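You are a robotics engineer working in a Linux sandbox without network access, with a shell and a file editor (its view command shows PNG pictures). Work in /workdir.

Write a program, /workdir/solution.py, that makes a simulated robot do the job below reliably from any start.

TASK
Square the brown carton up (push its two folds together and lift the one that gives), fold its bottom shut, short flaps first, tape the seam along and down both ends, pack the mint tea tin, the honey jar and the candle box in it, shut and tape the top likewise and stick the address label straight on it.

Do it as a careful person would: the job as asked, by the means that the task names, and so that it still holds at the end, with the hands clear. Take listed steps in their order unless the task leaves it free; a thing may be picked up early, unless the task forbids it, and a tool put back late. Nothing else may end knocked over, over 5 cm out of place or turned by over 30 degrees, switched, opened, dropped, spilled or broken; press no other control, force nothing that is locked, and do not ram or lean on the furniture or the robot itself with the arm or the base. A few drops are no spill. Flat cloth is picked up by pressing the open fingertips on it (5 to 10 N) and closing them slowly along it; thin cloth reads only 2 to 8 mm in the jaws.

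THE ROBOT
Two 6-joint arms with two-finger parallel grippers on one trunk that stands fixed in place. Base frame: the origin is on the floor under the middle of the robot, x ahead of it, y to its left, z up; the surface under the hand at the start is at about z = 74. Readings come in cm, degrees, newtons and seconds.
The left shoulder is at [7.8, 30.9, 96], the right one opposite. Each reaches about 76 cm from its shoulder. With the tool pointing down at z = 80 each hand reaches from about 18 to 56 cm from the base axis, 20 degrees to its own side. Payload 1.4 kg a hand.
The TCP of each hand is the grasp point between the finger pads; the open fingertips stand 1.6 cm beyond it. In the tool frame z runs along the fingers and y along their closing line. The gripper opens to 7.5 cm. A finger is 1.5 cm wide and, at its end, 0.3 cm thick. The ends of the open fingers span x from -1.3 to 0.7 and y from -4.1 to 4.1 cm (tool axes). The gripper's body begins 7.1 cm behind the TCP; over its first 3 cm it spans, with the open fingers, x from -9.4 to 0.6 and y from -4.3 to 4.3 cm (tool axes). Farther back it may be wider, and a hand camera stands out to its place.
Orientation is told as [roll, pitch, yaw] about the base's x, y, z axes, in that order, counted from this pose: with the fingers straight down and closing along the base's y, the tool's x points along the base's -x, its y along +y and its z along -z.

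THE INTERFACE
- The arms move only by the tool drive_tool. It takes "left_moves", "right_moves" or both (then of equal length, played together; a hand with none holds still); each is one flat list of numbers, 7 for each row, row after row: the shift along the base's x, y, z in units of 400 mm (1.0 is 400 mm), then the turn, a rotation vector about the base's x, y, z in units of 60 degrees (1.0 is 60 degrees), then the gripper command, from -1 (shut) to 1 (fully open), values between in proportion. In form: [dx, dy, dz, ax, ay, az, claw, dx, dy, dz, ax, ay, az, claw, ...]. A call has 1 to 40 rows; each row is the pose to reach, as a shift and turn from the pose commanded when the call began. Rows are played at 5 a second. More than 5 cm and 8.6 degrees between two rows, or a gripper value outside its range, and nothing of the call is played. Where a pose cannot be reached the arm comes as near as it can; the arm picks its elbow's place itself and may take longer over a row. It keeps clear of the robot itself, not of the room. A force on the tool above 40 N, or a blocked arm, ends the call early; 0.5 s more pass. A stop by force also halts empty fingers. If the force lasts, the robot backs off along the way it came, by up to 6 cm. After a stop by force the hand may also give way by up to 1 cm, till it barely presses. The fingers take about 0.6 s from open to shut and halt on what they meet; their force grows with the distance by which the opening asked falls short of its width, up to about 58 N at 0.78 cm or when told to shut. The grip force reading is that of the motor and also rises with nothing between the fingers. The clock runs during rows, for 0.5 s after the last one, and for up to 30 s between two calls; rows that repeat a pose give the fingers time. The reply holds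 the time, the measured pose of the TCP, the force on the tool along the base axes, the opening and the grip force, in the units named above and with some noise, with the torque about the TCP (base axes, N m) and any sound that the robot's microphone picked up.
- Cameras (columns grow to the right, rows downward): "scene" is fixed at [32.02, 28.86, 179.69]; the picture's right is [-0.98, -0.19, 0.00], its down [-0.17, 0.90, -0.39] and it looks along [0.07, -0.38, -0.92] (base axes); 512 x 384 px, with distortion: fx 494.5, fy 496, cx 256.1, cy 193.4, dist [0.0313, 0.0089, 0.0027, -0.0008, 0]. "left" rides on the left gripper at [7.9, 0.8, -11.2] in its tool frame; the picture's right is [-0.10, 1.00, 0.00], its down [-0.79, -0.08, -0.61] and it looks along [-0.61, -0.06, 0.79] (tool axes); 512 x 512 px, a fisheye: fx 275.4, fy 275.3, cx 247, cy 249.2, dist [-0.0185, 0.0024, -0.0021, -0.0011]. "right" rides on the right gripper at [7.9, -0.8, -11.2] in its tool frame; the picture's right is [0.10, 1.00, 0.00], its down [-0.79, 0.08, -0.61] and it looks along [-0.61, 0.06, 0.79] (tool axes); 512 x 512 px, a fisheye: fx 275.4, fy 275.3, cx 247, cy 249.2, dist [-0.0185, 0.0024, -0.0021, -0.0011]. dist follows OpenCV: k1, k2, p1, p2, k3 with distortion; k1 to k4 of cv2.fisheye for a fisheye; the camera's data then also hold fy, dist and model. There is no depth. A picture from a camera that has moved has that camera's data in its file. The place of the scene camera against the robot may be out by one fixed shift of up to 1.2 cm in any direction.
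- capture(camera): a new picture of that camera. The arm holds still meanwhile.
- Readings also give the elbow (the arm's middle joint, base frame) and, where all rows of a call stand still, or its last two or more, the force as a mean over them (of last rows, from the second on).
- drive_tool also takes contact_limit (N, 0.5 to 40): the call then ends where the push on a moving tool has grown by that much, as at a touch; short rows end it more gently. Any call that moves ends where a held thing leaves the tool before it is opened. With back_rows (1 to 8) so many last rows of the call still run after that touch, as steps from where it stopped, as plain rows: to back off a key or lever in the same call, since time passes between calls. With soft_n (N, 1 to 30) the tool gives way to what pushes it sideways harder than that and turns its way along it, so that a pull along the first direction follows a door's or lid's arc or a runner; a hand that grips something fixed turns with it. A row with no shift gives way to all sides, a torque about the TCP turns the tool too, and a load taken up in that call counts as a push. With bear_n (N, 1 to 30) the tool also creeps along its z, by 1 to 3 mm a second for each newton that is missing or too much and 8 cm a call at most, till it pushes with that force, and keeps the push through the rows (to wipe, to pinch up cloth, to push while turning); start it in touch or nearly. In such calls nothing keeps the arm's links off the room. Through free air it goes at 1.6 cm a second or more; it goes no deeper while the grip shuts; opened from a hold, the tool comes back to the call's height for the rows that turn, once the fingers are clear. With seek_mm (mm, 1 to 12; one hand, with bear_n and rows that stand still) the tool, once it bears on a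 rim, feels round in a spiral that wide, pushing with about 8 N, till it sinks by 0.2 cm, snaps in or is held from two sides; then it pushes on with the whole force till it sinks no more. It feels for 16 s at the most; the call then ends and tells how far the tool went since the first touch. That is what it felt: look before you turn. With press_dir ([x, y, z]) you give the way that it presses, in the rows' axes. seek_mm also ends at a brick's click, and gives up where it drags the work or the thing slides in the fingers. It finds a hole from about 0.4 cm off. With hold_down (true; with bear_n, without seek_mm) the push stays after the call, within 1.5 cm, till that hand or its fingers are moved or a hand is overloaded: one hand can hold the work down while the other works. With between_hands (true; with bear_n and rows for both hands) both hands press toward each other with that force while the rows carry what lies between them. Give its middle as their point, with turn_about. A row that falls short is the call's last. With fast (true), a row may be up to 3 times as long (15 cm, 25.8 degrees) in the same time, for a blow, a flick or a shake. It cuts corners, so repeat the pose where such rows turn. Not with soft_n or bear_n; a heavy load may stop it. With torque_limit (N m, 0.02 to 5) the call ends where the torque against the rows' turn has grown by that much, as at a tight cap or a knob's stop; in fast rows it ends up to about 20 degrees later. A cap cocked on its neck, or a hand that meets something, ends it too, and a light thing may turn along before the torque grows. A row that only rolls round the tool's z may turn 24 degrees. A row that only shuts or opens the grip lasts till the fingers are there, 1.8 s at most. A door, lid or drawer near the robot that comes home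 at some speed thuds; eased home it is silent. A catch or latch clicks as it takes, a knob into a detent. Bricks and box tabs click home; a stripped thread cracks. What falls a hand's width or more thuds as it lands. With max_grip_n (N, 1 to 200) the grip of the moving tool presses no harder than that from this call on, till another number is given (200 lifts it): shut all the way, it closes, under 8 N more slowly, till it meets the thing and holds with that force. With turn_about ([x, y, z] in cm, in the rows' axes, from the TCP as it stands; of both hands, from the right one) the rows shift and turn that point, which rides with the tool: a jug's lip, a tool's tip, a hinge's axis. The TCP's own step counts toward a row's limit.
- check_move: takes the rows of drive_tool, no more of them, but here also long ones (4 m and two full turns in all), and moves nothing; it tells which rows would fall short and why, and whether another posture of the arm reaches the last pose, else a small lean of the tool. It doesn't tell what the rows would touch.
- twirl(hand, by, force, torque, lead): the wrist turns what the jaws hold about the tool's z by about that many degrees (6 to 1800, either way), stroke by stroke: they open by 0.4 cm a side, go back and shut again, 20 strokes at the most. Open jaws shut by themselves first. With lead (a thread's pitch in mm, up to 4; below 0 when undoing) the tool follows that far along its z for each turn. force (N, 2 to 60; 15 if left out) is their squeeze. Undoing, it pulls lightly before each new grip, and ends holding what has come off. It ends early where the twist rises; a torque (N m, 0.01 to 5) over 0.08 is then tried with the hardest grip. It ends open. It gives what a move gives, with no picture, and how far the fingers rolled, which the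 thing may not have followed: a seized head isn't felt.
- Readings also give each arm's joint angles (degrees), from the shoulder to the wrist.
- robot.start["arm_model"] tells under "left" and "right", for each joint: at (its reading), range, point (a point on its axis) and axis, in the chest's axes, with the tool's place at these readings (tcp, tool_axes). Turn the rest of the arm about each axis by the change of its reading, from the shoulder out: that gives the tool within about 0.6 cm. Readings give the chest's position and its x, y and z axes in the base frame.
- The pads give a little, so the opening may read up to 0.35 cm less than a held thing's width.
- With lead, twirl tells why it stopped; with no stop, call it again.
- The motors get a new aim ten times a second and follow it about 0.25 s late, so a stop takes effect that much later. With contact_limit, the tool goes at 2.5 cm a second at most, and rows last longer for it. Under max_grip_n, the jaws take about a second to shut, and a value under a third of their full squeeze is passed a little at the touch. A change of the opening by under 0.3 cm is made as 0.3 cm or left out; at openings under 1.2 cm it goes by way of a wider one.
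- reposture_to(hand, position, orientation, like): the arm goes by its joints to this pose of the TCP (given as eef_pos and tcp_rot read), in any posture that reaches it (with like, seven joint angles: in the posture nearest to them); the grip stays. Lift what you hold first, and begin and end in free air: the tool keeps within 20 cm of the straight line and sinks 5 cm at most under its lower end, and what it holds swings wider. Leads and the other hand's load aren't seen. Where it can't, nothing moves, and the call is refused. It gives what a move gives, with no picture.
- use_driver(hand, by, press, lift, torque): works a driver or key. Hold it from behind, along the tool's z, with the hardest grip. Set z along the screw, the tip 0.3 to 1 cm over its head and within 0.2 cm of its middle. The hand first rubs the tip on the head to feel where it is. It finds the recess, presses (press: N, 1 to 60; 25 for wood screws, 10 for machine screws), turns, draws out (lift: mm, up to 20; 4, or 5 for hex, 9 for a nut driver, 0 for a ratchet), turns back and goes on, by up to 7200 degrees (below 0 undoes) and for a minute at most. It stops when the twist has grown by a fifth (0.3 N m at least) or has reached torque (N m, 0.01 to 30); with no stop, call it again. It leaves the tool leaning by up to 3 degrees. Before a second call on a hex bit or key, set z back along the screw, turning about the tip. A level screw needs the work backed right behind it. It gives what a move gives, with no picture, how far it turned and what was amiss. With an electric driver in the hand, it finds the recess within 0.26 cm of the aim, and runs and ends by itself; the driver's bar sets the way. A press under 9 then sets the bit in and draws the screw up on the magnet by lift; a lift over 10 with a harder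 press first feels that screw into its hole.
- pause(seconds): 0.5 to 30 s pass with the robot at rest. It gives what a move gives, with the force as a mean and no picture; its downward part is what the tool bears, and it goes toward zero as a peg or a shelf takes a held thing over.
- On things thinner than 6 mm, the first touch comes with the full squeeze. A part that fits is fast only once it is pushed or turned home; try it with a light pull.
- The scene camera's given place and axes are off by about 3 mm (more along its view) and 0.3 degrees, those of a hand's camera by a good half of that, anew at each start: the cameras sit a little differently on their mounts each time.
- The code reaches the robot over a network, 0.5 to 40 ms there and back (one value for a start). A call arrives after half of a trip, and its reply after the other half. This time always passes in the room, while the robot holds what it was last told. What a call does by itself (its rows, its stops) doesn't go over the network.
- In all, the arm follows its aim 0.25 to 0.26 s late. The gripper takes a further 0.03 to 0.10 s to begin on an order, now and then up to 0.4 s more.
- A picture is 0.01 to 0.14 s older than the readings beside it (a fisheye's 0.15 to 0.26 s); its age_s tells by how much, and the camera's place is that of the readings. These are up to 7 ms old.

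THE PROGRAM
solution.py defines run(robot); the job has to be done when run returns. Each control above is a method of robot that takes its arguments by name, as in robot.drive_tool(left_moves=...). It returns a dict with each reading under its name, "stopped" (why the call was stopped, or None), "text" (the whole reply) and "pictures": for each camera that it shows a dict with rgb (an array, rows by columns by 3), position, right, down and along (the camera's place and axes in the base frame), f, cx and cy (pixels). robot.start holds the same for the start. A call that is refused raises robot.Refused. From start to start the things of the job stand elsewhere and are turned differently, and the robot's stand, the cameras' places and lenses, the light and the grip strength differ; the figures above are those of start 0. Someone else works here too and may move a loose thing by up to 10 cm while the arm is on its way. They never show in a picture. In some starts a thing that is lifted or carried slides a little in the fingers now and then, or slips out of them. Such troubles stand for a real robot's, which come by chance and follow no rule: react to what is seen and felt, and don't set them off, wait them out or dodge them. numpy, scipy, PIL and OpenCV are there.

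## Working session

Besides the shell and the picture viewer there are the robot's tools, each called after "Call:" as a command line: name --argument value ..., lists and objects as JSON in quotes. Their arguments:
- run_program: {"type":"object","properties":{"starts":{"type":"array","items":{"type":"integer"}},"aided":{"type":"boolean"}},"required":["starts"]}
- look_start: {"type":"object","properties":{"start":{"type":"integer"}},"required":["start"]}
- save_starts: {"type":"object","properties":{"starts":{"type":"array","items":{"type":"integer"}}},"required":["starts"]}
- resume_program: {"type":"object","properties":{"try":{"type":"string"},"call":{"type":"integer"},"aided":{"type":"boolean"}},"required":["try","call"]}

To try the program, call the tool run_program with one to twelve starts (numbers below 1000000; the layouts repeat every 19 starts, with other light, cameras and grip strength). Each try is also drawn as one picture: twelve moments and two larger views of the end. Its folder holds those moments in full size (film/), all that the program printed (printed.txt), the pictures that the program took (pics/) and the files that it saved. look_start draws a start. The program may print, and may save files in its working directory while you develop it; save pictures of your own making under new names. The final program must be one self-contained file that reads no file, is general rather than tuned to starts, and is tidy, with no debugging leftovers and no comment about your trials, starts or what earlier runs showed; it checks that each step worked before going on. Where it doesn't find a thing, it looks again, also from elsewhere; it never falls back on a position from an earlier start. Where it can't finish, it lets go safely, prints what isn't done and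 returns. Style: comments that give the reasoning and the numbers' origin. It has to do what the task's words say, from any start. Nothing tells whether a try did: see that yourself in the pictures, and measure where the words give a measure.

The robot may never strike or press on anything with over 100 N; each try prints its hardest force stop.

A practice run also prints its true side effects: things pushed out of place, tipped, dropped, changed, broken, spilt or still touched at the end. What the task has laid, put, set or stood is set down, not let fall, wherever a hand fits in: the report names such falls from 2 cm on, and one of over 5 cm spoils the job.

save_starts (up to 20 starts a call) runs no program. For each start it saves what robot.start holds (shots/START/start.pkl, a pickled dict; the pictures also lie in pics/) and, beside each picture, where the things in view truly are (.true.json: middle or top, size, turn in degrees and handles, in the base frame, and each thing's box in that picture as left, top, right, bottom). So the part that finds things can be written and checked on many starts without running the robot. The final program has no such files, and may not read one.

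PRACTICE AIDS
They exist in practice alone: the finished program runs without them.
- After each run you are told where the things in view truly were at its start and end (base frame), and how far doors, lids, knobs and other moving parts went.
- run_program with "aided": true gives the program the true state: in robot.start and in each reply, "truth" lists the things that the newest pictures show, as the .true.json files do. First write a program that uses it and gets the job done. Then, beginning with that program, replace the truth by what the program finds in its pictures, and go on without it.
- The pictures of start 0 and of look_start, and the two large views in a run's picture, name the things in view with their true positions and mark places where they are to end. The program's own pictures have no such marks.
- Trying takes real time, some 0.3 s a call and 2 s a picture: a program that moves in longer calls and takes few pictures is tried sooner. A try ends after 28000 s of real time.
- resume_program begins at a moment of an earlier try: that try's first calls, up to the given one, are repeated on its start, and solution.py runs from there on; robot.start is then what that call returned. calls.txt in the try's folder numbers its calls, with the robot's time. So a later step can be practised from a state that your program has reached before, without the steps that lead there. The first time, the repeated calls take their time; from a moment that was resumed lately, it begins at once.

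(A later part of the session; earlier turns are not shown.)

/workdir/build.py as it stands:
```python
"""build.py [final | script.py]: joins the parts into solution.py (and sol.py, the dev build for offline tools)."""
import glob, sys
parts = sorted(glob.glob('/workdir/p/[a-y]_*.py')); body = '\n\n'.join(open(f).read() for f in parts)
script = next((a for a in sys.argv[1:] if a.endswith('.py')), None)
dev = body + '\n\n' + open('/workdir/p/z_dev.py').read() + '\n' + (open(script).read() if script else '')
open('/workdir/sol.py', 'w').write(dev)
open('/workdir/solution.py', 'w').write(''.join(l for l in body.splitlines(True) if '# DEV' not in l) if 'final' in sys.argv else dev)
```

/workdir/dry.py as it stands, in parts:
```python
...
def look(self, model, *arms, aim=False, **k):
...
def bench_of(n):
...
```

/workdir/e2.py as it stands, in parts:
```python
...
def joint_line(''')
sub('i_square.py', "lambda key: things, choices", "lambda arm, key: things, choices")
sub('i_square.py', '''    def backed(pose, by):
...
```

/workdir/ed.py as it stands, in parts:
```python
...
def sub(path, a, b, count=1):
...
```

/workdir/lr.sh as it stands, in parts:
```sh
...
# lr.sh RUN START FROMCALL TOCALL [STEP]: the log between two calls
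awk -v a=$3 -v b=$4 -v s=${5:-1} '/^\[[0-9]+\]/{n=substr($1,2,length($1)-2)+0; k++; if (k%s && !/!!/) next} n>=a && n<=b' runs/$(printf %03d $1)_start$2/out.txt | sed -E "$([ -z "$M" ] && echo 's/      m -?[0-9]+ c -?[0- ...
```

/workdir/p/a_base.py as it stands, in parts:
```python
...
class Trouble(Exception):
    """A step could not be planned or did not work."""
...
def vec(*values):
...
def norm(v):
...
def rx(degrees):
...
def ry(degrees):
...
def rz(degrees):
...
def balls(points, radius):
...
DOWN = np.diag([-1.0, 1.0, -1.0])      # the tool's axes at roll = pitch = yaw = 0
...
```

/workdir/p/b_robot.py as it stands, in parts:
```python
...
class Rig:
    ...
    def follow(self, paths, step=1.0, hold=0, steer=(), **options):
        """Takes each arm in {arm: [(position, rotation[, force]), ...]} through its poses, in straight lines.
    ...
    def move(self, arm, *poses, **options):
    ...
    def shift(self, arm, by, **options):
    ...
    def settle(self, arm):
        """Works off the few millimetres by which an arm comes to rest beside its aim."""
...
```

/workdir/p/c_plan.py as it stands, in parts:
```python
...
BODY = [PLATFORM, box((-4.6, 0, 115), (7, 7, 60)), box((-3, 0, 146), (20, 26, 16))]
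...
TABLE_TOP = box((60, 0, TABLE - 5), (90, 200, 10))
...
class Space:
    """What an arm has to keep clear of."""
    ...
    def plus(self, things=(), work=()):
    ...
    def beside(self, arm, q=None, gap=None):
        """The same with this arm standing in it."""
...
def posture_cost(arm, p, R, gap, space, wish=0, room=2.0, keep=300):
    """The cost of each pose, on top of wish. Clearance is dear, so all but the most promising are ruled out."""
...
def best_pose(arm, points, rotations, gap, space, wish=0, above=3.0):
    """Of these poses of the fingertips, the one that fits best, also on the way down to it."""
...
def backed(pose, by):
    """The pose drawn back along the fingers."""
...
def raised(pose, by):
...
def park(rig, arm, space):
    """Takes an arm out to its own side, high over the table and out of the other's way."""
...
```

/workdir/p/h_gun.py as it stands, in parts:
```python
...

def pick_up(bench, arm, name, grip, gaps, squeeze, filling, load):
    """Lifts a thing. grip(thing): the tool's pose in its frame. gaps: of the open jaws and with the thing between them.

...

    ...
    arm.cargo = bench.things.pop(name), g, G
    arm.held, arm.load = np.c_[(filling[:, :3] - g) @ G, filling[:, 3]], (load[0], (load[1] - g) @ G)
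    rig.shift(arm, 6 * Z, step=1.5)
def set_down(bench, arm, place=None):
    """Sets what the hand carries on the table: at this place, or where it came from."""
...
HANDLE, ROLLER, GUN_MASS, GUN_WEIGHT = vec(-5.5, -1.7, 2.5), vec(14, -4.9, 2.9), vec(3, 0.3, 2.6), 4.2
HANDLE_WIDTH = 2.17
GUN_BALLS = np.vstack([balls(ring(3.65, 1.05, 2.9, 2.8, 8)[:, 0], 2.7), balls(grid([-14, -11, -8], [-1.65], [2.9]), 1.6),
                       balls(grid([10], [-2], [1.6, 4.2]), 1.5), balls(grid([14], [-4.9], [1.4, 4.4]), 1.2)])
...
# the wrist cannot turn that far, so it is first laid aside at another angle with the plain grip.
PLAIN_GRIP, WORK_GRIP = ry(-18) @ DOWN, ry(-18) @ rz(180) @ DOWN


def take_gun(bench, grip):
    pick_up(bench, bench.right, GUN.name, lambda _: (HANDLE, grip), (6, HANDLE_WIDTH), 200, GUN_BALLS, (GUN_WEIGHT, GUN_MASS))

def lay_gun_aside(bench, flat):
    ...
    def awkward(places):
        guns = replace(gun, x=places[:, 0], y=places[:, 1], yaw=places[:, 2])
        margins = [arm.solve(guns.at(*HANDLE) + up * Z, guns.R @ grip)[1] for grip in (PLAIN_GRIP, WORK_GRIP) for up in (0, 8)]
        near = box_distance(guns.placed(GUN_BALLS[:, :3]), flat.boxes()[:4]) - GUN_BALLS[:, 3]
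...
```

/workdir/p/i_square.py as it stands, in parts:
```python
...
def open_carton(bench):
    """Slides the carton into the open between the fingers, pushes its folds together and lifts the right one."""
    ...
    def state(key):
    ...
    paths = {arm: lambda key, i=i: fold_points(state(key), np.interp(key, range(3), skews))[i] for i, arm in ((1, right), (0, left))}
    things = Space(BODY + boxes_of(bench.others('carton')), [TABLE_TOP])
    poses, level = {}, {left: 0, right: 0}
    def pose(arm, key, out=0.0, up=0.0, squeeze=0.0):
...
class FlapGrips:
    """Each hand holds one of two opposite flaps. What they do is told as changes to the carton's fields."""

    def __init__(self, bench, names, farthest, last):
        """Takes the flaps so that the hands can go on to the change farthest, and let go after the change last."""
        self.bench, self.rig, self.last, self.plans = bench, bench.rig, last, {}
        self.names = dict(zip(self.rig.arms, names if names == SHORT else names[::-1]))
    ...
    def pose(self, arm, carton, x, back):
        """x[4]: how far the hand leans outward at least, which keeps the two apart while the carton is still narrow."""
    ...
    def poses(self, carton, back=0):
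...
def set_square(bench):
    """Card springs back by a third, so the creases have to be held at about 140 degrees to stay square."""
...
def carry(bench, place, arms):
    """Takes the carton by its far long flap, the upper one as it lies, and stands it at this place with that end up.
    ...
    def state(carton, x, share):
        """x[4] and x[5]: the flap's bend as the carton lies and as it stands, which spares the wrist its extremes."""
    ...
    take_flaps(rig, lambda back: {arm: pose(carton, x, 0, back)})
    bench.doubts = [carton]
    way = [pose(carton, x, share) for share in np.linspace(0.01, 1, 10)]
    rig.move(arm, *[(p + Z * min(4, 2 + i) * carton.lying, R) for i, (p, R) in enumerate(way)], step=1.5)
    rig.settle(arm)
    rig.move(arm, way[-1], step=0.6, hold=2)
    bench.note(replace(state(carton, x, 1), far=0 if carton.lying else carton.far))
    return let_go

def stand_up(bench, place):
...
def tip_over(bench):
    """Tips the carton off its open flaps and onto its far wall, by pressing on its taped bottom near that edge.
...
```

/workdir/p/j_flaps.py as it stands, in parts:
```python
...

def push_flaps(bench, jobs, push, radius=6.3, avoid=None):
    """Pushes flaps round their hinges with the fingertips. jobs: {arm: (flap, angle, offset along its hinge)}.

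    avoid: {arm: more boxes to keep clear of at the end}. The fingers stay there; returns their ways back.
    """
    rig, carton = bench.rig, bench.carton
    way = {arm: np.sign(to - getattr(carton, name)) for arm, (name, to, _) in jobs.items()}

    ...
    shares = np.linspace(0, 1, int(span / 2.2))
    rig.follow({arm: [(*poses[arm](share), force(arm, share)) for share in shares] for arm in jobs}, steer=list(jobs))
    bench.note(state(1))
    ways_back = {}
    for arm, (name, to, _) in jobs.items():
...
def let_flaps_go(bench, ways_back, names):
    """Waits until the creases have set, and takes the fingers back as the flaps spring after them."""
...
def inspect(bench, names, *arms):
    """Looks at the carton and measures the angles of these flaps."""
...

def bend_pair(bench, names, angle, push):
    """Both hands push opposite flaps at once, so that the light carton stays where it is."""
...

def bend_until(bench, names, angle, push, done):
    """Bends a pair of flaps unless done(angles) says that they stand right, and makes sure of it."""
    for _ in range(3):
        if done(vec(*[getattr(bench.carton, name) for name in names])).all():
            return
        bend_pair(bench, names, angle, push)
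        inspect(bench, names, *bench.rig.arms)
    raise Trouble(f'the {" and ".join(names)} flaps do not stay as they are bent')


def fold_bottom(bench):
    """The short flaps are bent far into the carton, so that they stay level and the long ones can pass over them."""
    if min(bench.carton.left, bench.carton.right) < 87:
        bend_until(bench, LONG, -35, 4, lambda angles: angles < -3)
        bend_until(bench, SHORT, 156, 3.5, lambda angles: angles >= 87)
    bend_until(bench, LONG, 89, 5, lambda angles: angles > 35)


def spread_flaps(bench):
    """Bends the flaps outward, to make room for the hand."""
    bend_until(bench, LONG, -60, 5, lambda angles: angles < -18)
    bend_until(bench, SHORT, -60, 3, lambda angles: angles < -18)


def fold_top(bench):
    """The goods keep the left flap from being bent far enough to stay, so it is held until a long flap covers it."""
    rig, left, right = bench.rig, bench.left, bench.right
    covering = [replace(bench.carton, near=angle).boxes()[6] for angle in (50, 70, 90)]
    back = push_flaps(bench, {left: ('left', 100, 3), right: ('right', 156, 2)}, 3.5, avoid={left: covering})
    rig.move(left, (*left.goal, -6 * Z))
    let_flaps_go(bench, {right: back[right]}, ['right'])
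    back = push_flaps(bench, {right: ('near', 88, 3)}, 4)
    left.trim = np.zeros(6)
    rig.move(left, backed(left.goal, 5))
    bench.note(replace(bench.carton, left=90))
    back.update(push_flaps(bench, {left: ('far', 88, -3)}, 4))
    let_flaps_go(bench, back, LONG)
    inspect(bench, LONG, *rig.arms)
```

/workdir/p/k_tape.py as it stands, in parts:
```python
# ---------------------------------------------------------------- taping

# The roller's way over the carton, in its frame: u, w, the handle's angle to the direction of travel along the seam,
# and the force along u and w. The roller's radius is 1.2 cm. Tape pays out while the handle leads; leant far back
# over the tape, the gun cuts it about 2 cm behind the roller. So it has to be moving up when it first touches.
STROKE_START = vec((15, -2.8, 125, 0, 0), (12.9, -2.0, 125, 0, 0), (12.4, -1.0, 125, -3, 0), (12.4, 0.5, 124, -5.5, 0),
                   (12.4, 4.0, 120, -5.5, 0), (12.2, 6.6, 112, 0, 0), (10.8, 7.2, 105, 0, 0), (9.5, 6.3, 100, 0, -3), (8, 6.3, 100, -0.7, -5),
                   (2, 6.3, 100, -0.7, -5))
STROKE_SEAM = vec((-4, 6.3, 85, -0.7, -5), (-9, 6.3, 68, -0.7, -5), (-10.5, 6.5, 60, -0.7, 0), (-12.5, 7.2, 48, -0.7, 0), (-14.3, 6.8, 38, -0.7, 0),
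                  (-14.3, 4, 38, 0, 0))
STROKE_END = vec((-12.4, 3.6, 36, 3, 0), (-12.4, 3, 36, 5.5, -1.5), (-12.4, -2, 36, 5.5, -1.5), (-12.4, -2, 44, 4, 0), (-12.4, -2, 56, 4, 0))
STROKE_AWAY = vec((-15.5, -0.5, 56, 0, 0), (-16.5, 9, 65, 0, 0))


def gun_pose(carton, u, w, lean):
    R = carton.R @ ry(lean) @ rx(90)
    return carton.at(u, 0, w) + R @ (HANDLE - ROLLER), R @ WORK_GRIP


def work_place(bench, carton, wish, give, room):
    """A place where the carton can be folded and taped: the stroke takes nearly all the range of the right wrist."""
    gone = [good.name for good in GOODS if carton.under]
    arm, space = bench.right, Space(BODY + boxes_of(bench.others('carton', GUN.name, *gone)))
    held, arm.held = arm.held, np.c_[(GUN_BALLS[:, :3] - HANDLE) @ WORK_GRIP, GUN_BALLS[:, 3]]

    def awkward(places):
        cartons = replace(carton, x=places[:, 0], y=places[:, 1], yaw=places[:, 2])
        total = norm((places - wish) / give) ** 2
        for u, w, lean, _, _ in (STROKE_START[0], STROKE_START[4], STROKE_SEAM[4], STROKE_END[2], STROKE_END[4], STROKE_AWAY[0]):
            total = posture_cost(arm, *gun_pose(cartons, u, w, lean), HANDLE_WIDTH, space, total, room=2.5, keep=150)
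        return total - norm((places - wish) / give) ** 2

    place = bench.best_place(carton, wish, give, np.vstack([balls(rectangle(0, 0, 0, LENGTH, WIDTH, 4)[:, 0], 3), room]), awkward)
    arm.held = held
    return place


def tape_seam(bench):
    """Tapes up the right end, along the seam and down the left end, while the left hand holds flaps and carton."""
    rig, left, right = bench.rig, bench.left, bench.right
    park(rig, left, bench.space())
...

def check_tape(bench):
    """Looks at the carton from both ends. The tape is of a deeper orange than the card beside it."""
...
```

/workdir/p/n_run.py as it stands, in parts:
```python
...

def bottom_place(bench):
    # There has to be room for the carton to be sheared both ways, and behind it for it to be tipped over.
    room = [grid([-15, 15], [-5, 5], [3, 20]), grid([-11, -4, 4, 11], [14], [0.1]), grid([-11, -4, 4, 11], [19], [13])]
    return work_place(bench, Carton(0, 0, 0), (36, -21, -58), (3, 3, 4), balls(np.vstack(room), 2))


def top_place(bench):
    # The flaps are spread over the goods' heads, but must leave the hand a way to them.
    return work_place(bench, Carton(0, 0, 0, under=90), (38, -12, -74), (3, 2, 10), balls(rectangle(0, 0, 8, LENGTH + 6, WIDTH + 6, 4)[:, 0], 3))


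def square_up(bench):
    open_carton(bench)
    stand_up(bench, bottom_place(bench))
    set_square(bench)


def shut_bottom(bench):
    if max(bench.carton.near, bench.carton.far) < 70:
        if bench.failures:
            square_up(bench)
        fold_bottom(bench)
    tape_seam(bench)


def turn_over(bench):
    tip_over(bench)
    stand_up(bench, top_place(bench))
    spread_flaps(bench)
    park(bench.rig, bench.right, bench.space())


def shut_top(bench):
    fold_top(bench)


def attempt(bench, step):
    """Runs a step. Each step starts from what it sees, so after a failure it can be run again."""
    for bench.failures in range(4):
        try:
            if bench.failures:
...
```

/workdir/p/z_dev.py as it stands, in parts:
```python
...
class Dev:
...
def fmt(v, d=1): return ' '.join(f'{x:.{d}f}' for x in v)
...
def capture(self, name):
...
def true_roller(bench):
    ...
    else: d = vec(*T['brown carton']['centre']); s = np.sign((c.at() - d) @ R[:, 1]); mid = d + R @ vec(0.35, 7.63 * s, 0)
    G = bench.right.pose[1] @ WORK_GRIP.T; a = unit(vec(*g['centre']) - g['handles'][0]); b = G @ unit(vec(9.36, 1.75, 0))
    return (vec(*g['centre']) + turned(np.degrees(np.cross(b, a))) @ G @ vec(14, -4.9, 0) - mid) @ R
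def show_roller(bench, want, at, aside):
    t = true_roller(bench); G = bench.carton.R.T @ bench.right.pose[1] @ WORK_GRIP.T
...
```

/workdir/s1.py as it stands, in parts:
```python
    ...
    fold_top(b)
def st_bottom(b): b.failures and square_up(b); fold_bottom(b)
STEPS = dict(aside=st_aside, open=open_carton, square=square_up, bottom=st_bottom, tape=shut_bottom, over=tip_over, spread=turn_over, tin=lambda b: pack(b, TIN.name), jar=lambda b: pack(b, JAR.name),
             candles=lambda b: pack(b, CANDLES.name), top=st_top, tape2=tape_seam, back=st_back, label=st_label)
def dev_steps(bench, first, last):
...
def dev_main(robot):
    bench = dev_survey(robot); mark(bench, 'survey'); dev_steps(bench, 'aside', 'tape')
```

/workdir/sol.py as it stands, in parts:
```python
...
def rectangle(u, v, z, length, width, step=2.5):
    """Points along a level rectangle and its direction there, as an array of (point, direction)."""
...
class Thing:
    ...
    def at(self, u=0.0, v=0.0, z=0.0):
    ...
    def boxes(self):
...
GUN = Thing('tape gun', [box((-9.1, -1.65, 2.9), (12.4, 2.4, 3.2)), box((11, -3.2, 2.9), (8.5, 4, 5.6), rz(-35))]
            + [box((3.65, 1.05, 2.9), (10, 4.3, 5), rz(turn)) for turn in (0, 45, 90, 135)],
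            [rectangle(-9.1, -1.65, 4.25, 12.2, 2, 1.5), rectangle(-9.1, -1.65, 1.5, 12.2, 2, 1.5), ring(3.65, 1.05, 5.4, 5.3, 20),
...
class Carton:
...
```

```bash
cd /workdir && cat > e.py <<'EOF'
from ed import *
sub('i_square.py', '''    """Each hand holds one of two opposite flaps. What they do is told as changes to the carton's fields."""

    def __init__(self, bench, names, farthest, last):
        """Takes the flaps so that the hands can go on to the change farthest, and let go after the change last."""
''', '''    """Each hand holds one of two opposite flaps. Their moves are told as changes to the carton's fields."""

    def __init__(self, bench, names, farthest, last):
        """Takes the flaps. farthest: the largest change that the hands will have to make. last: where they will let go."""
''')
sub('i_square.py', '''    bench.doubts = [carton]
    way = [pose(carton, x, share) for share in np.linspace(0.01, 1, 10)]
''', '''    bench.doubts = [carton] if carton.lying else []
    bench.note(replace(state(carton, x, 1), far=0 if carton.lying else carton.far))
    way = [pose(carton, x, share) for share in np.linspace(0.01, 1, 10)]
''')
sub('i_square.py', '''    rig.move(arm, way[-1], step=0.6, hold=2)
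    bench.note(replace(state(carton, x, 1), far=0 if carton.lying else carton.far))
''', '''    rig.move(arm, way[-1], step=0.6, hold=2)
''')

sub('j_flaps.py', '''def push_flaps(bench, jobs, push, radius=6.3, avoid=None):
    """Pushes flaps round their hinges with the fingertips. jobs: {arm: (flap, angle, offset along its hinge)}.

    avoid: {arm: more boxes to keep clear of at the end}. The fingers stay there; returns their ways back.
    """
    rig, carton = bench.rig, bench.carton
''', '''def push_flaps(bench, jobs, push, holding=None, avoid=None):
    """Pushes flaps round their hinges with the fingertips, which stay there. Returns their ways back.

    jobs: {arm: (flap, angle, offset along its hinge)}. holding: the force with which the other hand presses the carton down,
    or 0 if it grips it. avoid: {arm: more boxes to keep clear of at the end}.
    """
    rig, carton, radius = bench.rig, bench.carton, FLAP - 1.3
''')
sub('j_flaps.py', '''    rig.follow({arm: [(*poses[arm](share), force(arm, share)) for share in shares] for arm in jobs}, steer=list(jobs))
    bench.note(state(1))
''', '''    paths = {arm: [(*poses[arm](share), force(arm, share)) for share in shares] for arm in jobs}
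    if holding is not None:
        paths[rig.other(arm)] = [(*rig.other(arm).goal, -force(arm, share) * (1, 1, 0) - holding * Z) for share in shares]
    rig.follow(paths, steer=list(jobs if holding else paths))
    bench.note(state(1))
''')
s = open('p/j_flaps.py').read()
s = s[:s.index('def bend_pair(')] + '''def bend_until(bench, names, angle, push, done):
    """Bends opposite flaps until done(angles) says that they stand right. Both at once, so that the light carton stays put."""
    arms = bench.rig.arms if names == SHORT else bench.rig.arms[::-1]
    for tries_left in (3, 2, 1, 0):
        if done(vec(*[getattr(bench.carton, name) for name in names])).all():
            return
        if not tries_left:
            raise Trouble(f'the {" and ".join(names)} flaps do not stay as they are bent')
        let_flaps_go(bench, push_flaps(bench, {arm: (name, angle, 0) for arm, name in zip(arms, names)}, push), names)
        inspect(bench, names, *arms)


def spread_flaps(bench):
    """Bends the flaps outward, to make room for the hand."""
    if max(bench.carton.near, bench.carton.far) > -18:
        grips = FlapGrips(bench, LONG, dict(near=-60, far=-60), dict(near=-35, far=-35))
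        grips.go(dict(near=-60, far=-60), hold=3, steer=bench.rig.arms)
        grips.let_go()
        inspect(bench, SHORT + LONG, *bench.rig.arms)
    bend_until(bench, LONG, -60, 5, lambda angles: angles < -18)
    bend_until(bench, SHORT, -60, 3, lambda angles: angles < -18)


def fold_short_top_flaps(bench):
    """The goods keep the left flap from being bent far enough to stay, so the left hand holds it. Returns a function that lets go."""
    rig, left, right = bench.rig, bench.left, bench.right
    covering = [replace(bench.carton, near=angle).boxes()[6] for angle in (50, 70, 90)]
    back = push_flaps(bench, {left: ('left', 100, 3), right: ('right', 156, 2)}, 3.5, avoid={left: covering})
    rig.move(left, (*left.goal, -6 * Z))
    let_flaps_go(bench, {right: back[right]}, ['right'])
    if inspect(bench, ['right'], right).right < 87:
        let_flaps_go(bench, push_flaps(bench, {right: ('right', 162, 2)}, 3.5, holding=6), ['right'])
        if inspect(bench, ['right'], right).right < 85:
            raise Trouble('the right flap does not stay down')

    def let_go():
        left.trim = np.zeros(6)
        rig.move(left, backed(left.goal, 5))
        bench.note(replace(bench.carton, left=90))

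    return let_go


def fold_shut(bench, fold_short_flaps):
    """Folds all four flaps. The long ones spring back halfway, and are pressed down as they are taped.

    fold_short_flaps(bench) leaves the left hand holding the carton, and returns a function that lets go.
    """
    rig, carton = bench.rig, inspect(bench, SHORT + LONG, *bench.rig.arms) if bench.failures else bench.carton
    if min(carton.near, carton.far) > 35:
        return
    first, second = jobs = [(bench.right, ('near', 89, 3)), (bench.left, ('far', 89, -3))]
    let_go = holding = None
    if max(carton.near, carton.far) < 25:
        if min(carton.left, carton.right) < 87:
            bend_until(bench, LONG, -35, 4, lambda angles: angles < -3)
        let_go, holding = fold_short_flaps(bench), 6 if carton.under else 0
    elif carton.far > carton.near:
        second, first = jobs
    # The hand that has shut one long flap holds the carton down by it while the other is shut.
    back = push_flaps(bench, dict([first]), 5, holding)
    rig.move(first[0], (*first[0].goal, -12 * Z))
    if let_go:
        let_go()
    back.update(push_flaps(bench, dict([second]), 5, holding=12))
    let_flaps_go(bench, back, LONG)
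    carton = inspect(bench, LONG, *rig.arms)
    if min(carton.near, carton.far) <= 35:
        raise Trouble('the long flaps do not stay as they are bent')
'''
open('p/j_flaps.py', 'w').write(s)

s = open('p/k_tape.py').read()
s = '''# ---------------------------------------------------------------- taping

TOP, END, ROLLER_RADIUS = HEIGHT / 2 + BOARD, LENGTH / 2 + BOARD / 2, 1.2


@dataclass
class Face:
    """A face of the shut carton as the roller runs over it, in the carton's frame."""
    way: np.ndarray
    inward: np.ndarray
    height: float          # from the carton's middle
    edge: float            # where it ends, along the way
    leans: tuple           # places along the way, and the gun's lean there: 90 is upright, 0 with the handle level to the left

    def spot(self, along, off=0.0):
        """The roller's middle and the gun's lean."""
        return self.way * along - self.inward * (self.height + ROLLER_RADIUS + off), np.interp(along, *self.leans)


# The roll touches a face once the handle trails by 41 degrees; the wrist does not have the range for much less than that.
RIGHT_END = Face(Z, -X, END, TOP, ((0.5, 5), (124, 118)))
SEAM = Face(-X, -Z, TOP, END, ((-11, -7, -2, 4, 9.5), (118, 100, 95, 70, 38)))
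LEFT_END = Face(-Z, X, END, math.inf, ((0,), (36,)))
HANDOVER, TAPE_END, CUT_LEAN = -2, 1.5, 55
READY, SIGHTING = (vec(16, 0, 12), 112), (vec(15.5, 0, 7.5), 115)
FIRST_HALF = [RIGHT_END.spot(-2.8, 2.6), RIGHT_END.spot(TOP), SEAM.spot(HANDOVER + 1)]
SECOND_HALF = [SEAM.spot(HANDOVER), SEAM.spot(4), SEAM.spot(END), LEFT_END.spot(-TOP, 1), LEFT_END.spot(TAPE_END), (LEFT_END.spot(TAPE_END, 1)[0], CUT_LEAN)]


def gun_pose(carton, point, lean):
    R = carton.R @ ry(lean) @ rx(90)
    return carton.at(*point) + R @ (HANDLE - ROLLER), R @ WORK_GRIPS[carton.under]


def work_place(bench, carton, wish, give, room):
    """A place where the carton can be folded and taped: the stroke takes nearly all the range of the right wrist."""
    gone = [good.name for good in GOODS if carton.under]
    arm, space = bench.right, Space(BODY + [TABLE_TOP] * 0 + boxes_of(bench.others('carton', GUN.name, *gone)))
    held, arm.held = arm.held, np.c_[(GUN_BALLS[:, :3] - HANDLE) @ WORK_GRIPS[carton.under], GUN_BALLS[:, 3]]

    def awkward(places):
        cartons = replace(carton, x=places[:, 0], y=places[:, 1], yaw=places[:, 2])
        total = norm((places - wish) / give) ** 2
        for spot in FIRST_HALF[:2] + SECOND_HALF[2:]:
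            total = posture_cost(arm, *gun_pose(cartons, *spot), HANDLE_WIDTH, space, total, room=2.5, keep=150)
        return total - norm((places - wish) / give) ** 2

    place = bench.best_place(carton, wish, give, np.vstack([balls(rectangle(0, 0, 0, LENGTH, WIDTH, 4)[:, 0], 3), room]), awkward)
    arm.held = held
    return place


class Stroke:
    """The tape gun on its way over the carton.

    At the roller the arm yields a centimetre to each newton, and the tape drags with 2 to 6 N. So the gun goes in short
    steps, each of which makes up for the lag and the drift of the last, and it feels where the edges are.
    """

    def __init__(self, bench, carton):
        self.rig, self.arm, self.carton = bench.rig, bench.right, carton
        self.face, self.lean, self.aside, self.drag = RIGHT_END, READY[1], 0.0, 2.0
        self.bench = bench  # DEV

    @property
    def roller(self):
        p, R = self.arm.pose
        return (p + R @ ((ROLLER - HANDLE) @ WORK_GRIPS[self.carton.under]) - self.carton.at()) @ self.carton.R

    def go(self, point, lean, press=0.0, pull=0.0, **options):
        p, R = gun_pose(self.carton, point + self.aside * Y, lean)
        force = self.carton.R @ (self.face.inward * press + self.face.way * pull)
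        self.rig.move(self.arm, (p, R, np.r_[force, np.cross(self.carton.at(*point) - p, force)]), **options)
        self.lean, self.aside = lean, np.clip(self.aside - 0.6 * self.roller[1], -2.5, 2.5)
        show_roller(self, point, press, pull)  # DEV

    def land(self):
        """Drawn backward, the gun cuts the tape, so it has to be moving up when it first touches."""
        self.go(*RIGHT_END.spot(-2.8, 2.6), hold=2)
        self.go(*RIGHT_END.spot(-2, 0.5))
        self.go(*RIGHT_END.spot(-1), 3)

    def roll(self, until):
        """Rolls to this place on the face, or till the roller sinks over its edge. Returns how deep the face was felt to lie."""
        face = self.face
        aim, level = self.roller @ face.way, self.roller @ face.inward
        while self.roller @ face.way < until - 0.7:
            ending = self.roller @ face.way > face.edge - 2.8
            aim += 0.7 if ending else 1.5
            self.go(*face.spot(aim), 4 if ending else 5.5, self.drag)
            lag, depth = aim - self.roller @ face.way, self.roller @ face.inward
            if ending and depth > level + 0.9:
                break
            if lag > 4 or depth > 2 - face.height:
                raise Trouble('the tape gun does not roll along the carton')
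            self.drag, level = np.clip(self.drag + 0.7 * lag, -2, 8), level if ending else depth
        return level + ROLLER_RADIUS

    def roll_onto(self, face):
        """Rolls over the edge onto the next face. The roller leaps off there, and is brought back so that no part stays bare."""
        along = self.roll(self.face.edge + 4) + 1.3
        self.face, self.drag = face, max(self.drag, 1)
        pull = self.drag if self.roller @ face.way < along else 0
        for _ in range(4):
            self.go(*face.spot(along, 0.3), 0, pull)
            lag = along - self.roller @ face.way
            if abs(lag) < 0.6:
                break
            pull = np.clip(pull + 0.9 * lag, -2, 8)
        for press in (3, 5.5):
            self.go(*face.spot(along), press, pull)

    def cut(self):
        """Leant far back over the tape, the gun cuts it about 2 cm behind the roller."""
        for lean in (44, CUT_LEAN):
            self.go(self.face.spot(self.roller @ self.face.way)[0], lean, 4)

    def leave(self):
        u, _, w = self.roller - 3 * self.face.inward
        self.go(vec(u, 0, w + 1), self.lean)
        self.go(vec(u - self.face.inward[0], 0, 10.5), np.clip(self.lean, 60, 115))
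        self.go(*READY, step=2)


def steadying_poses(bench):
    """Where the left hand presses on the shut carton while the gun works: on both long flaps, and later beside the seam."""
    left, right, carton = bench.left, bench.right, replace(bench.carton, near=90, far=90)

    def beside_gun(spots):
        space = bench.space('carton').plus(work=carton.boxes())
        for spot in spots:
            space = space.beside(right, right.solve(*gun_pose(carton, *spot))[0], HANDLE_WIDTH)
        return space

    # Leant like this, the hand's camera looks along the seam between the fingers.
    u, turn, lean = grid((-7, -6, -5), range(-10, 11, 5), range(32, 47, 2)).T
    on_flaps = best_pose(left, carton.at(0, 0, TOP) + u[:, None] * carton.R[:, 0], carton.R @ rz(turn) @ ry(-lean) @ DOWN, 7,
                         beside_gun(FIRST_HALF[1:]), (turn / 5) ** 2 + ((lean - 35) / 8) ** 2, above=6.5)
    u, way, lean, turn = grid((-9, -6, -3, 0, 4), range(-120, 31, 15), range(12, 76, 9), range(0, 360, 20)).T
    beside_seam = best_pose(left, carton.at(0, 5.3, TOP) + u[:, None] * carton.R[:, 0], carton.R @ rz(way) @ ry(-lean) @ rz(turn) @ DOWN, 0,
                            beside_gun(SECOND_HALF), (u / 6) ** 2 + (lean / 40) ** 2, above=4)
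    return on_flaps, beside_seam


def sight_gun(bench):
    """The carton where the right arm has to take it to be, so that the roller runs on the seam."""
    carton = bench.carton
    camera = bench.rig.capture('left')
    stroke, true = Stroke(bench, carton), true_roller(bench)  # DEV
    if camera: camera.sight = carton, stroke.roller, true, bench.right.pose  # DEV
    error = true[1] - stroke.roller[1] if true is not None else 0  # DEV
    print('  SIGHT', fmt(stroke.roller), true, error)  # DEV
    x, y, _ = carton.at(0, -error, 0)
    return replace(carton, x=x, y=y)


def tape_seam(bench):
    """Tapes up the right end, along the seam and down the left end, while the left hand holds flaps and carton."""
    rig, left, right = bench.rig, bench.left, bench.right

    def press(pose, gap, above):
        travel(rig, left, raised(pose, above), bench.space(), gap)
        rig.settle(left)
        rig.move(left, *[(*raised(pose, up), -16 * Z * (1 - up / 7)) for up in np.linspace(4, 0, 9)], hold=2)
        if left.lag[2] > 1.5:
            raise Trouble('the long flaps do not go down')

    def lift():
        left.trim = np.zeros(6)
        rig.shift(left, 3 * Z)

    park(rig, left, bench.space())
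    take_gun(bench, WORK_GRIPS[bench.carton.under])
    travel(rig, right, gun_pose(bench.carton, *READY), bench.space())
    bench.view(left, bench.carton.at(4, 0, 6), bench.space(), Z - 1.3 * bench.carton.R[:, 0], 34)
    bench.look(bench.carton, left)
    on_flaps, beside_seam = steadying_poses(bench)
    press(on_flaps, 7, 6.5)
    travel(rig, right, gun_pose(bench.note(replace(bench.carton, near=90, far=90)), *SIGHTING), bench.space(), hold=3)
    stroke = Stroke(bench, sight_gun(bench))
    try:
        stroke.land()
        stroke.roll_onto(SEAM)
        stroke.roll(HANDOVER)
        # The tape now holds the flaps. It would drag the carton along while the left hand makes way, so the gun stops pulling.
        stroke.go(*SEAM.spot(stroke.roller @ SEAM.way), 5.5)
        lift()
        press(beside_seam, 0, 4)
        stroke.roll_onto(LEFT_END)
        stroke.roll(TAPE_END)
        stroke.cut()
    finally:
        # The carton is held until the gun is far off, so that tape that has not been cut tears instead of lifting it.
        stroke.leave()
        set_down(bench, right)
    lift()
    park(rig, left, bench.space())
    check_tape(bench)


''' + s[s.index('def check_tape('):]
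s = s.replace('BODY + [TABLE_TOP] * 0 + boxes_of', 'BODY + boxes_of')
open('p/k_tape.py', 'w').write(s)

sub('h_gun.py', '''PLAIN_GRIP, WORK_GRIP = ry(-18) @ DOWN, ry(-18) @ rz(180) @ DOWN
''', '''# The hand leans more for the packed carton, which no longer stands on its flaps and so is lower.
PLAIN_GRIP, WORK_GRIPS = ry(-18) @ DOWN, {0: ry(-20) @ rz(180) @ DOWN, 90: ry(-30) @ rz(180) @ DOWN}
''')
sub('h_gun.py', 'for grip in (PLAIN_GRIP, WORK_GRIP)', 'for grip in (PLAIN_GRIP, *WORK_GRIPS.values())')
sub('z_dev.py', "G = bench.right.pose[1] @ WORK_GRIP.T", "G = bench.right.pose[1] @ WORK_GRIPS[c.under].T")
s = open('p/z_dev.py').read()
s = s[:s.index('def show_roller')] + '''def show_roller(stroke, want, press, pull):
    bench = stroke.bench; t = true_roller(bench); G = bench.carton.R.T @ bench.right.pose[1] @ WORK_GRIPS[bench.carton.under].T
    h = ' '.join(l[7:] for l in Dev.reply['text'].split('\\n') if l.startswith('heard'))
    print(f'<{Dev.n}>', fmt(want[::2]), 'F', fmt((press, pull)), '| is', fmt(stroke.roller), 'L%.0f' % np.degrees(np.arctan2(-G[2, 0], G[0, 0])), 'a%.1f' % stroke.aside, '| T', '?' if t is None else fmt(t), h)
'''
open('p/z_dev.py', 'w').write(s)

cut('n_run.py', 'def bottom_place', 'def attempt', '''def bottom_place(bench):
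    # There has to be room for the carton to be sheared both ways, and behind it for it to be tipped over.
    room = [grid([-15, 15], [-5, 5], [3, 20]), grid([-11, -4, 4, 11], [14], [0.1]), grid([-11, -4, 4, 11], [19], [13])]
    return work_place(bench, Carton(0, 0, 0), (38, -21, -56), (1.5, 3, 3), balls(np.vstack(room), 2))


def top_place(bench):
    # The flaps are spread over the goods' heads, but must leave the hand a way to them.
    room = rectangle(0, 0, 8, LENGTH + 6, WIDTH + 6, 4)[:, 0]
    return work_place(bench, Carton(0, 0, 0, under=90), (38.5, -16, -55), (1.5, 2, 3), balls(room, 3))


def square_up(bench):
    open_carton(bench)
    stand_up(bench, bottom_place(bench))
    set_square(bench)


def fold_short_bottom_flaps(bench):
    """They are bent far into the carton, so that they stay level and the long ones can pass over them."""
    bend_until(bench, SHORT, 156, 3.5, lambda angles: angles >= 87)
    return carry(bench, bottom_place(bench), [bench.left])


def fold_bottom(bench):
    if bench.carton.lying:
        square_up(bench)
    fold_shut(bench, fold_short_bottom_flaps)


def turn_over(bench):
    tip_over(bench)
    stand_up(bench, top_place(bench))


def open_top(bench):
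    spread_flaps(bench)
    park(bench.rig, bench.right, bench.space())


def fold_top(bench):
    fold_shut(bench, fold_short_top_flaps)


''')
s = open('s1.py').read()
s = s.replace("def st_bottom(b): b.failures and square_up(b); fold_bottom(b)\n", "").replace("bottom=st_bottom, tape=shut_bottom, over=tip_over, spread=turn_over,", "bottom=fold_bottom, tape=tape_seam, over=turn_over, spread=open_top,").replace("dev_steps(bench, 'aside', 'tape')", "dev_steps(bench, 'aside', 'label')")
open('s1.py', 'w').write(s)
EOF
python3 e.py && python3 build.py s1.py && timeout 550 python3 t2.py 0 2 5 -v | grep -v '^<' | sed -E 's/      m -?[0-9]+ c -?[0-9.]+//g' | cut -c1-150 | tail -130
```

```text
  level 0.0
  slack -0.0
  slack -0.0
  slack 0.0
  slack 0.0
MARK open 1
  place carton 38.6 -20.6 -54.1 cost 9.1
  hand take the carton by its flap right [ 3.8 -1.8 -0.4  3.4 43.   6.6] 14 12
  hand pair left [ 2.5 55.   1.   3.   8.3] 11
  hand pair right [ 0.1 -7.6 -0.5  3.5  4.2] 1
  hand pair left [ 4.  51.1  0.2  3.5  9.9] 10
  hand pair right [-0.1 -4.5 -1.   3.5  4.6] 1
MARK square 6
  tips left cost 69 [[0.16, -0.62, -0.77], [0.11, -0.33, -0.94]]
  tips right cost 57 [[0.35, 0.54, -0.77], [0.11, 0.33, -0.94]]
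  tips left cost 54 [[0.11, -0.33, -0.94], [-0.11, -0.33, -0.94]]
  tips right cost 56 [[0.35, 0.54, -0.77], [0.11, 0.33, -0.94]]
  place carton 38.6 -21.2 -55.0 cost 9.2
  hand take the carton by its flap left [ 1.2 50.   0.3  3.5  5.   2.8] 5
  tips right cost 2 [[0.28, 0.2, -0.94], [0.28, 0.2, -0.94]]
  tips left cost 2 [[0.1, -0.86, -0.5], [0.16, -0.75, -0.64]]
MARK bottom 15
  hand pose left [ 3.2 -4.6 -8.3] 0
  hand pose left [ 0.7 -8.4 -5.4] 2
  SIGHT 15.5 -0.0 7.5 None 0
MARK tape 17
  hand tip the carton over right [ -0.2 -19.5   4.5   0.1] 2 2
  place carton 38.3 -16.6 -57.8 cost 33.2
  hand take the carton by its flap right [  1.4 -15.8   0.4   3.5  12.3   2.6] 8 2
MARK over 21
  hand pair left [ 1.9 43.5  0.2  3.4  1.5] 6
  hand pair right [-2.6 31.7 -0.5  3.5  3.6] 5
  hand pair left [ 1.3 43.5  0.3  3.5  5. ] 6
  hand pair right [-2.8 33.2 -1.   3.5  0. ] 5
  tips left cost 1 [[0.11, -0.33, -0.94], [0.0, 0.0, -1.0]]
  tips right cost 1 [[0.0, 0.0, -1.0], [0.0, 0.0, -1.0]]
  tips left cost 1 [[0.11, -0.33, -0.94], [0.0, 0.0, -1.0]]
  tips right cost 1 [[0.0, 0.0, -1.0], [0.0, 0.0, -1.0]]
MARK spread 26
  pack mint tea tin left [-122.9  -20.     2.2    0.   102.2    9.2    9.2   -7.5    2.8] 2
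MARK tin 26
  pack honey jar left [ 2.2 -3.3  1.8  0.  92.8  6.4 -1.4 -5.5 -3.5] 19
MARK jar 27
  pack candle box left [-72.5   8.    1.3  -1.2 -68.9 -15.  -14.9   0.9  -0.3] 37
MARK candles 28
  tips left cost 6 [[0.1, -0.86, -0.5], [0.16, -0.62, -0.77]]
  tips right cost 34 [[0.16, 0.62, -0.77], [0.33, 0.37, -0.87]]
  tips left cost 8 [[0.1, -0.86, -0.5], [0.16, -0.62, -0.77]]
  tips right cost 34 [[0.16, 0.62, -0.77], [0.33, 0.37, -0.87]]
  tips right cost 3 [[0.35, 0.54, -0.77], [0.33, 0.37, -0.87]]
  tips left cost 2 [[-0.05, -0.76, -0.64], [-0.05, -0.64, -0.77]]
MARK top 37
  hand pose left [ 3.  -4.7 -8.3] 0
  hand pose left [-1.6 -7.2 -6.7] 16
  SIGHT 15.5 -0.0 7.5 None 0
MARK tape2 39
MARK back 39
  label left [ 6.  -0.7 26.5] 3
  label right [-9.4 -0.5  8. ] 880
  tips left cost 1 [[0.34, -0.54, -0.77], [0.23, -0.36, -0.91]]
MARK label 40
  place carton 43.0 -19.8 -77.9 cost 0.0
  place tape gun 50.8 -55.7 30.9 cost 2.7
MARK aside 0
  place carton 43.1 -20.0 -77.8 cost 0.0
  tips right cost 10 [[-0.0, 0.02, -1.0], [-0.11, 0.08, -0.99]]
  tips left cost 2 [[0.26, -0.42, -0.87], [0.13, -0.62, -0.78]]
  tips right cost 10 [[-0.0, 0.02, -1.0], [-0.11, 0.08, -0.99]]
  tips left cost 2 [[0.26, -0.42, -0.87], [0.13, -0.62, -0.78]]
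  level -0.0
  slack -0.0
  slack -0.0
  slack -0.0
  slack 0.0
MARK open 1
  place carton 38.0 -21.2 -56.0 cost 0.0
  hand take the carton by its flap right [ 4.4 19.9  0.5  3.5 43.9  5. ] 13 12
  hand pair left [ 3.7 55.   0.7  3.5  7.7] 11
  hand pair right [ 0.3 -6.3 -0.4  3.5  5.9] 1
  hand pair left [ 4.1 55.   0.3  3.1  7.5] 12
  hand pair right [-0.  -5.8 -0.4  3.5  5.9] 1
MARK square 6
  tips left cost 75 [[0.16, -0.62, -0.77], [0.11, -0.33, -0.94]]
  tips right cost 58 [[0.35, 0.68, -0.64], [0.11, 0.33, -0.94]]
  tips left cost 61 [[0.33, -0.37, -0.87], [0.28, -0.2, -0.94]]
  tips right cost 58 [[0.35, 0.68, -0.64], [0.11, 0.33, -0.94]]
  place carton 38.0 -20.8 -56.1 cost 0.0
  hand take the carton by its flap left [ 2.6 50.   0.5  3.3  5.   0. ] 6
  tips right cost 1 [[0.28, 0.2, -0.94], [0.28, 0.2, -0.94]]
  tips left cost 2 [[0.1, -0.86, -0.5], [0.16, -0.75, -0.64]]
MARK bottom 16
  hand pose left [ 3.1 -4.6 -8.3] 0
  hand pose left [ 0.6 -8.4 -5.4] 2
  SIGHT 15.5 -0.0 7.5 None 0
MARK tape 17
  hand tip the carton over right [  0.7 -21.1   4.8   0.9] 3 2
  place carton 37.8 -14.9 -57.1 cost 34.1
  hand take the carton by its flap right [  1.2 -14.5   0.2   3.5  13.2   3.5] 8 2
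MARK over 21
  hand pair left [ 1.6 42.3  0.4  3.5  4.1] 5
  hand pair right [-2.6 27.4 -0.9  3.4  0. ] 3
  hand pair left [ 2.1 41.6  0.7  3.5  1.7] 5
  hand pair right [-2.5 27.5 -0.8  3.5  0. ] 3
  tips left cost 1 [[0.11, -0.33, -0.94], [0.0, 0.0, -1.0]]
  tips right cost 1 [[0.17, 0.0, -0.98], [0.17, 0.0, -0.98]]
  tips left cost 1 [[0.11, -0.33, -0.94], [0.0, 0.0, -1.0]]
  tips right cost 1 [[0.0, 0.0, -1.0], [0.0, 0.0, -1.0]]
MARK spread 26
  pack mint tea tin left [  81.9   -7.9    2.1    0.  -133.2    9.4   -1.1   -7.     2.8] 1
MARK tin 27
  pack honey jar left [ 79.2 -16.6   1.3   0.  -20.   -4.    0.1  -5.5  -3.8] 13
MARK jar 28
  pack candle box left [-12.5 -10.7   1.3  -2.  -96.   15.  -15.    1.8   2. ] 19
MARK candles 29
  tips left cost 6 [[0.1, -0.86, -0.5], [0.16, -0.62, -0.77]]
  tips right cost 29 [[0.21, 0.92, -0.34], [0.11, 0.33, -0.94]]
  tips left cost 7 [[0.1, -0.86, -0.5], [0.16, -0.62, -0.77]]
  tips right cost 29 [[0.21, 0.92, -0.34], [0.11, 0.33, -0.94]]
  tips right cost 3 [[0.46, 0.2, -0.87], [0.46, 0.2, -0.87]]
  tips left cost 2 [[-0.05, -0.76, -0.64], [-0.05, -0.64, -0.77]]
MARK top 38
  hand pose left [ 3.  -4.7 -8.3] 0
  hand pose left [-1.8 -8.2 -5.4] 17
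  SIGHT 15.5 -0.0 7.5 None 0
MARK tape2 40
MARK back 40
  label left [-0.5 -1.  11.8] 0
  label right [-16.3  -0.5  11.4] 5
  tips left cost 1 [[0.31, -0.48, -0.82], [0.19, -0.29, -0.94]]
MARK label 41
```

```bash
cd /workdir && cat > e.py <<'EOF'
from ed import *
sub('h_gun.py', '''# The hand leans more for the packed carton, which no longer stands on its flaps and so is lower.
PLAIN_GRIP, WORK_GRIPS = ry(-18) @ DOWN, {0: ry(-20) @ rz(180) @ DOWN, 90: ry(-30) @ rz(180) @ DOWN}
''', '''# The work grips go by the angle of the flaps underneath: once they are shut, the carton is lower and the hand has to lean more.
# It then grips nearer to the handle's end, which its body would meet.
PLAIN_GRIP = HANDLE, ry(-18) @ DOWN
WORK_GRIPS = {0: (HANDLE, ry(-20) @ rz(180) @ DOWN), 90: (HANDLE + (-1.5, 0, 0.6), ry(-30) @ rz(180) @ DOWN)}
''')
sub('h_gun.py', "lambda _: (HANDLE, grip), (6", "lambda _: grip, (6")
sub('h_gun.py', "arm.solve(guns.at(*HANDLE) + up * Z, guns.R @ grip)[1] for grip in", "arm.solve(guns.at(*g) + up * Z, guns.R @ G)[1] for g, G in")
sub('k_tape.py', '''    R = carton.R @ ry(lean) @ rx(90)
    return carton.at(*point) + R @ (HANDLE - ROLLER), R @ WORK_GRIPS[carton.under]
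''', '''    R, (g, G) = carton.R @ ry(lean) @ rx(90), WORK_GRIPS[carton.under]
    return carton.at(*point) + R @ (g - ROLLER), R @ G
''')
sub('k_tape.py', '''    held, arm.held = arm.held, np.c_[(GUN_BALLS[:, :3] - HANDLE) @ WORK_GRIPS[carton.under], GUN_BALLS[:, 3]]
''', '''    held, arm.held = arm.held, in_hand(GUN_BALLS, *WORK_GRIPS[carton.under])
''')
sub('h_gun.py', '''def pick_up(bench''', '''def in_hand(filling, g, G):
    """A thing's balls in the frame of a tool that has this pose in the thing's."""
    return np.c_[(filling[:, :3] - g) @ G, filling[:, 3]]


def pick_up(bench''')
sub('h_gun.py', "arm.held, arm.load = np.c_[(filling[:, :3] - g) @ G, filling[:, 3]], (", "arm.held, arm.load = in_hand(filling, g, G), (")
sub('k_tape.py', '''        p, R = self.arm.pose
        return (p + R @ ((ROLLER - HANDLE) @ WORK_GRIPS[self.carton.under]) - self.carton.at()) @ self.carton.R
''', '''        (p, R), (_, g, G) = self.arm.pose, self.arm.cargo
        return (p + R @ ((ROLLER - g) @ G) - self.carton.at()) @ self.carton.R
''')
sub('z_dev.py', "WORK_GRIPS[c.under].T", "WORK_GRIPS[c.under][1].T")
sub('z_dev.py', "WORK_GRIPS[bench.carton.under].T", "WORK_GRIPS[bench.carton.under][1].T")
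EOF
python3 e.py && python3 build.py s1.py && cat > q4.py <<'EOF'
from dry import *
b=bench_of(5); L,R=b.left,b.right
for a in (L,R): a.offsets=np.zeros(6); a.shift=np.zeros(3)
for under, grips, place in ((0, [(0,0,20)], bottom_place), (90, [(0,0,20),(-0.5,0.4,25),(0,0,30),(-1.5,0.6,30),(-3,0.6,35)], top_place)):
  for dx,dz,g in grips:
    sol.WORK_GRIPS[under] = HANDLE+(dx,0,dz), ry(-g) @ rz(180) @ DOWN
    c = place(b); R.held = in_hand(GUN_BALLS, *sol.WORK_GRIPS[under])
    out=[]
    for s in FIRST_HALF+SECOND_HALF:
        q,m=R.solve(*gun_pose(c,*s)); out.append('%.0f/%.1f'%(m,clearance(R,q,2.2,Space(BODY))[0]))
    print(under,dx,dz,g,*out); R.held=np.zeros((0,4))
EOF
python3 q4.py
```

```text
  place carton 38.1 -20.9 -56.0 cost 0.0
0 0 0 20 16/11.7 19/13.1 49/13.4 43/13.3 49/12.2 22/5.0 19/2.9 20/3.6 34/8.1
  place carton 42.7 -16.0 -58.8 cost 24.0
90 0 0 20 22/11.3 26/13.1 47/13.9 49/14.0 41/13.6 27/7.4 24/6.5 25/1.2 38/4.4
  place carton 38.5 -14.7 -56.4 cost 42.0
90 -0.5 0.4 25 21/11.7 26/13.4 47/13.5 49/13.7 43/12.3 20/3.8 17/2.6 17/0.4 31/3.4
  place carton 38.5 -15.1 -56.0 cost 25.6
90 0 0 30 23/11.2 28/13.0 52/13.7 55/13.9 48/12.5 20/4.4 17/3.2 17/0.8 32/4.1
  place carton 38.8 -15.3 -55.9 cost 5.8
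90 -1.5 0.6 30 23/11.0 27/12.9 56/13.7 57/13.9 50/12.6 19/3.8 16/2.5 17/1.7 31/5.3
  place carton 38.7 -15.8 -55.9 cost 0.1
90 -3 0.6 35 17/9.9 24/12.1 54/13.8 53/13.8 57/11.1 19/3.6 17/2.5 17/2.9 31/6.1
```

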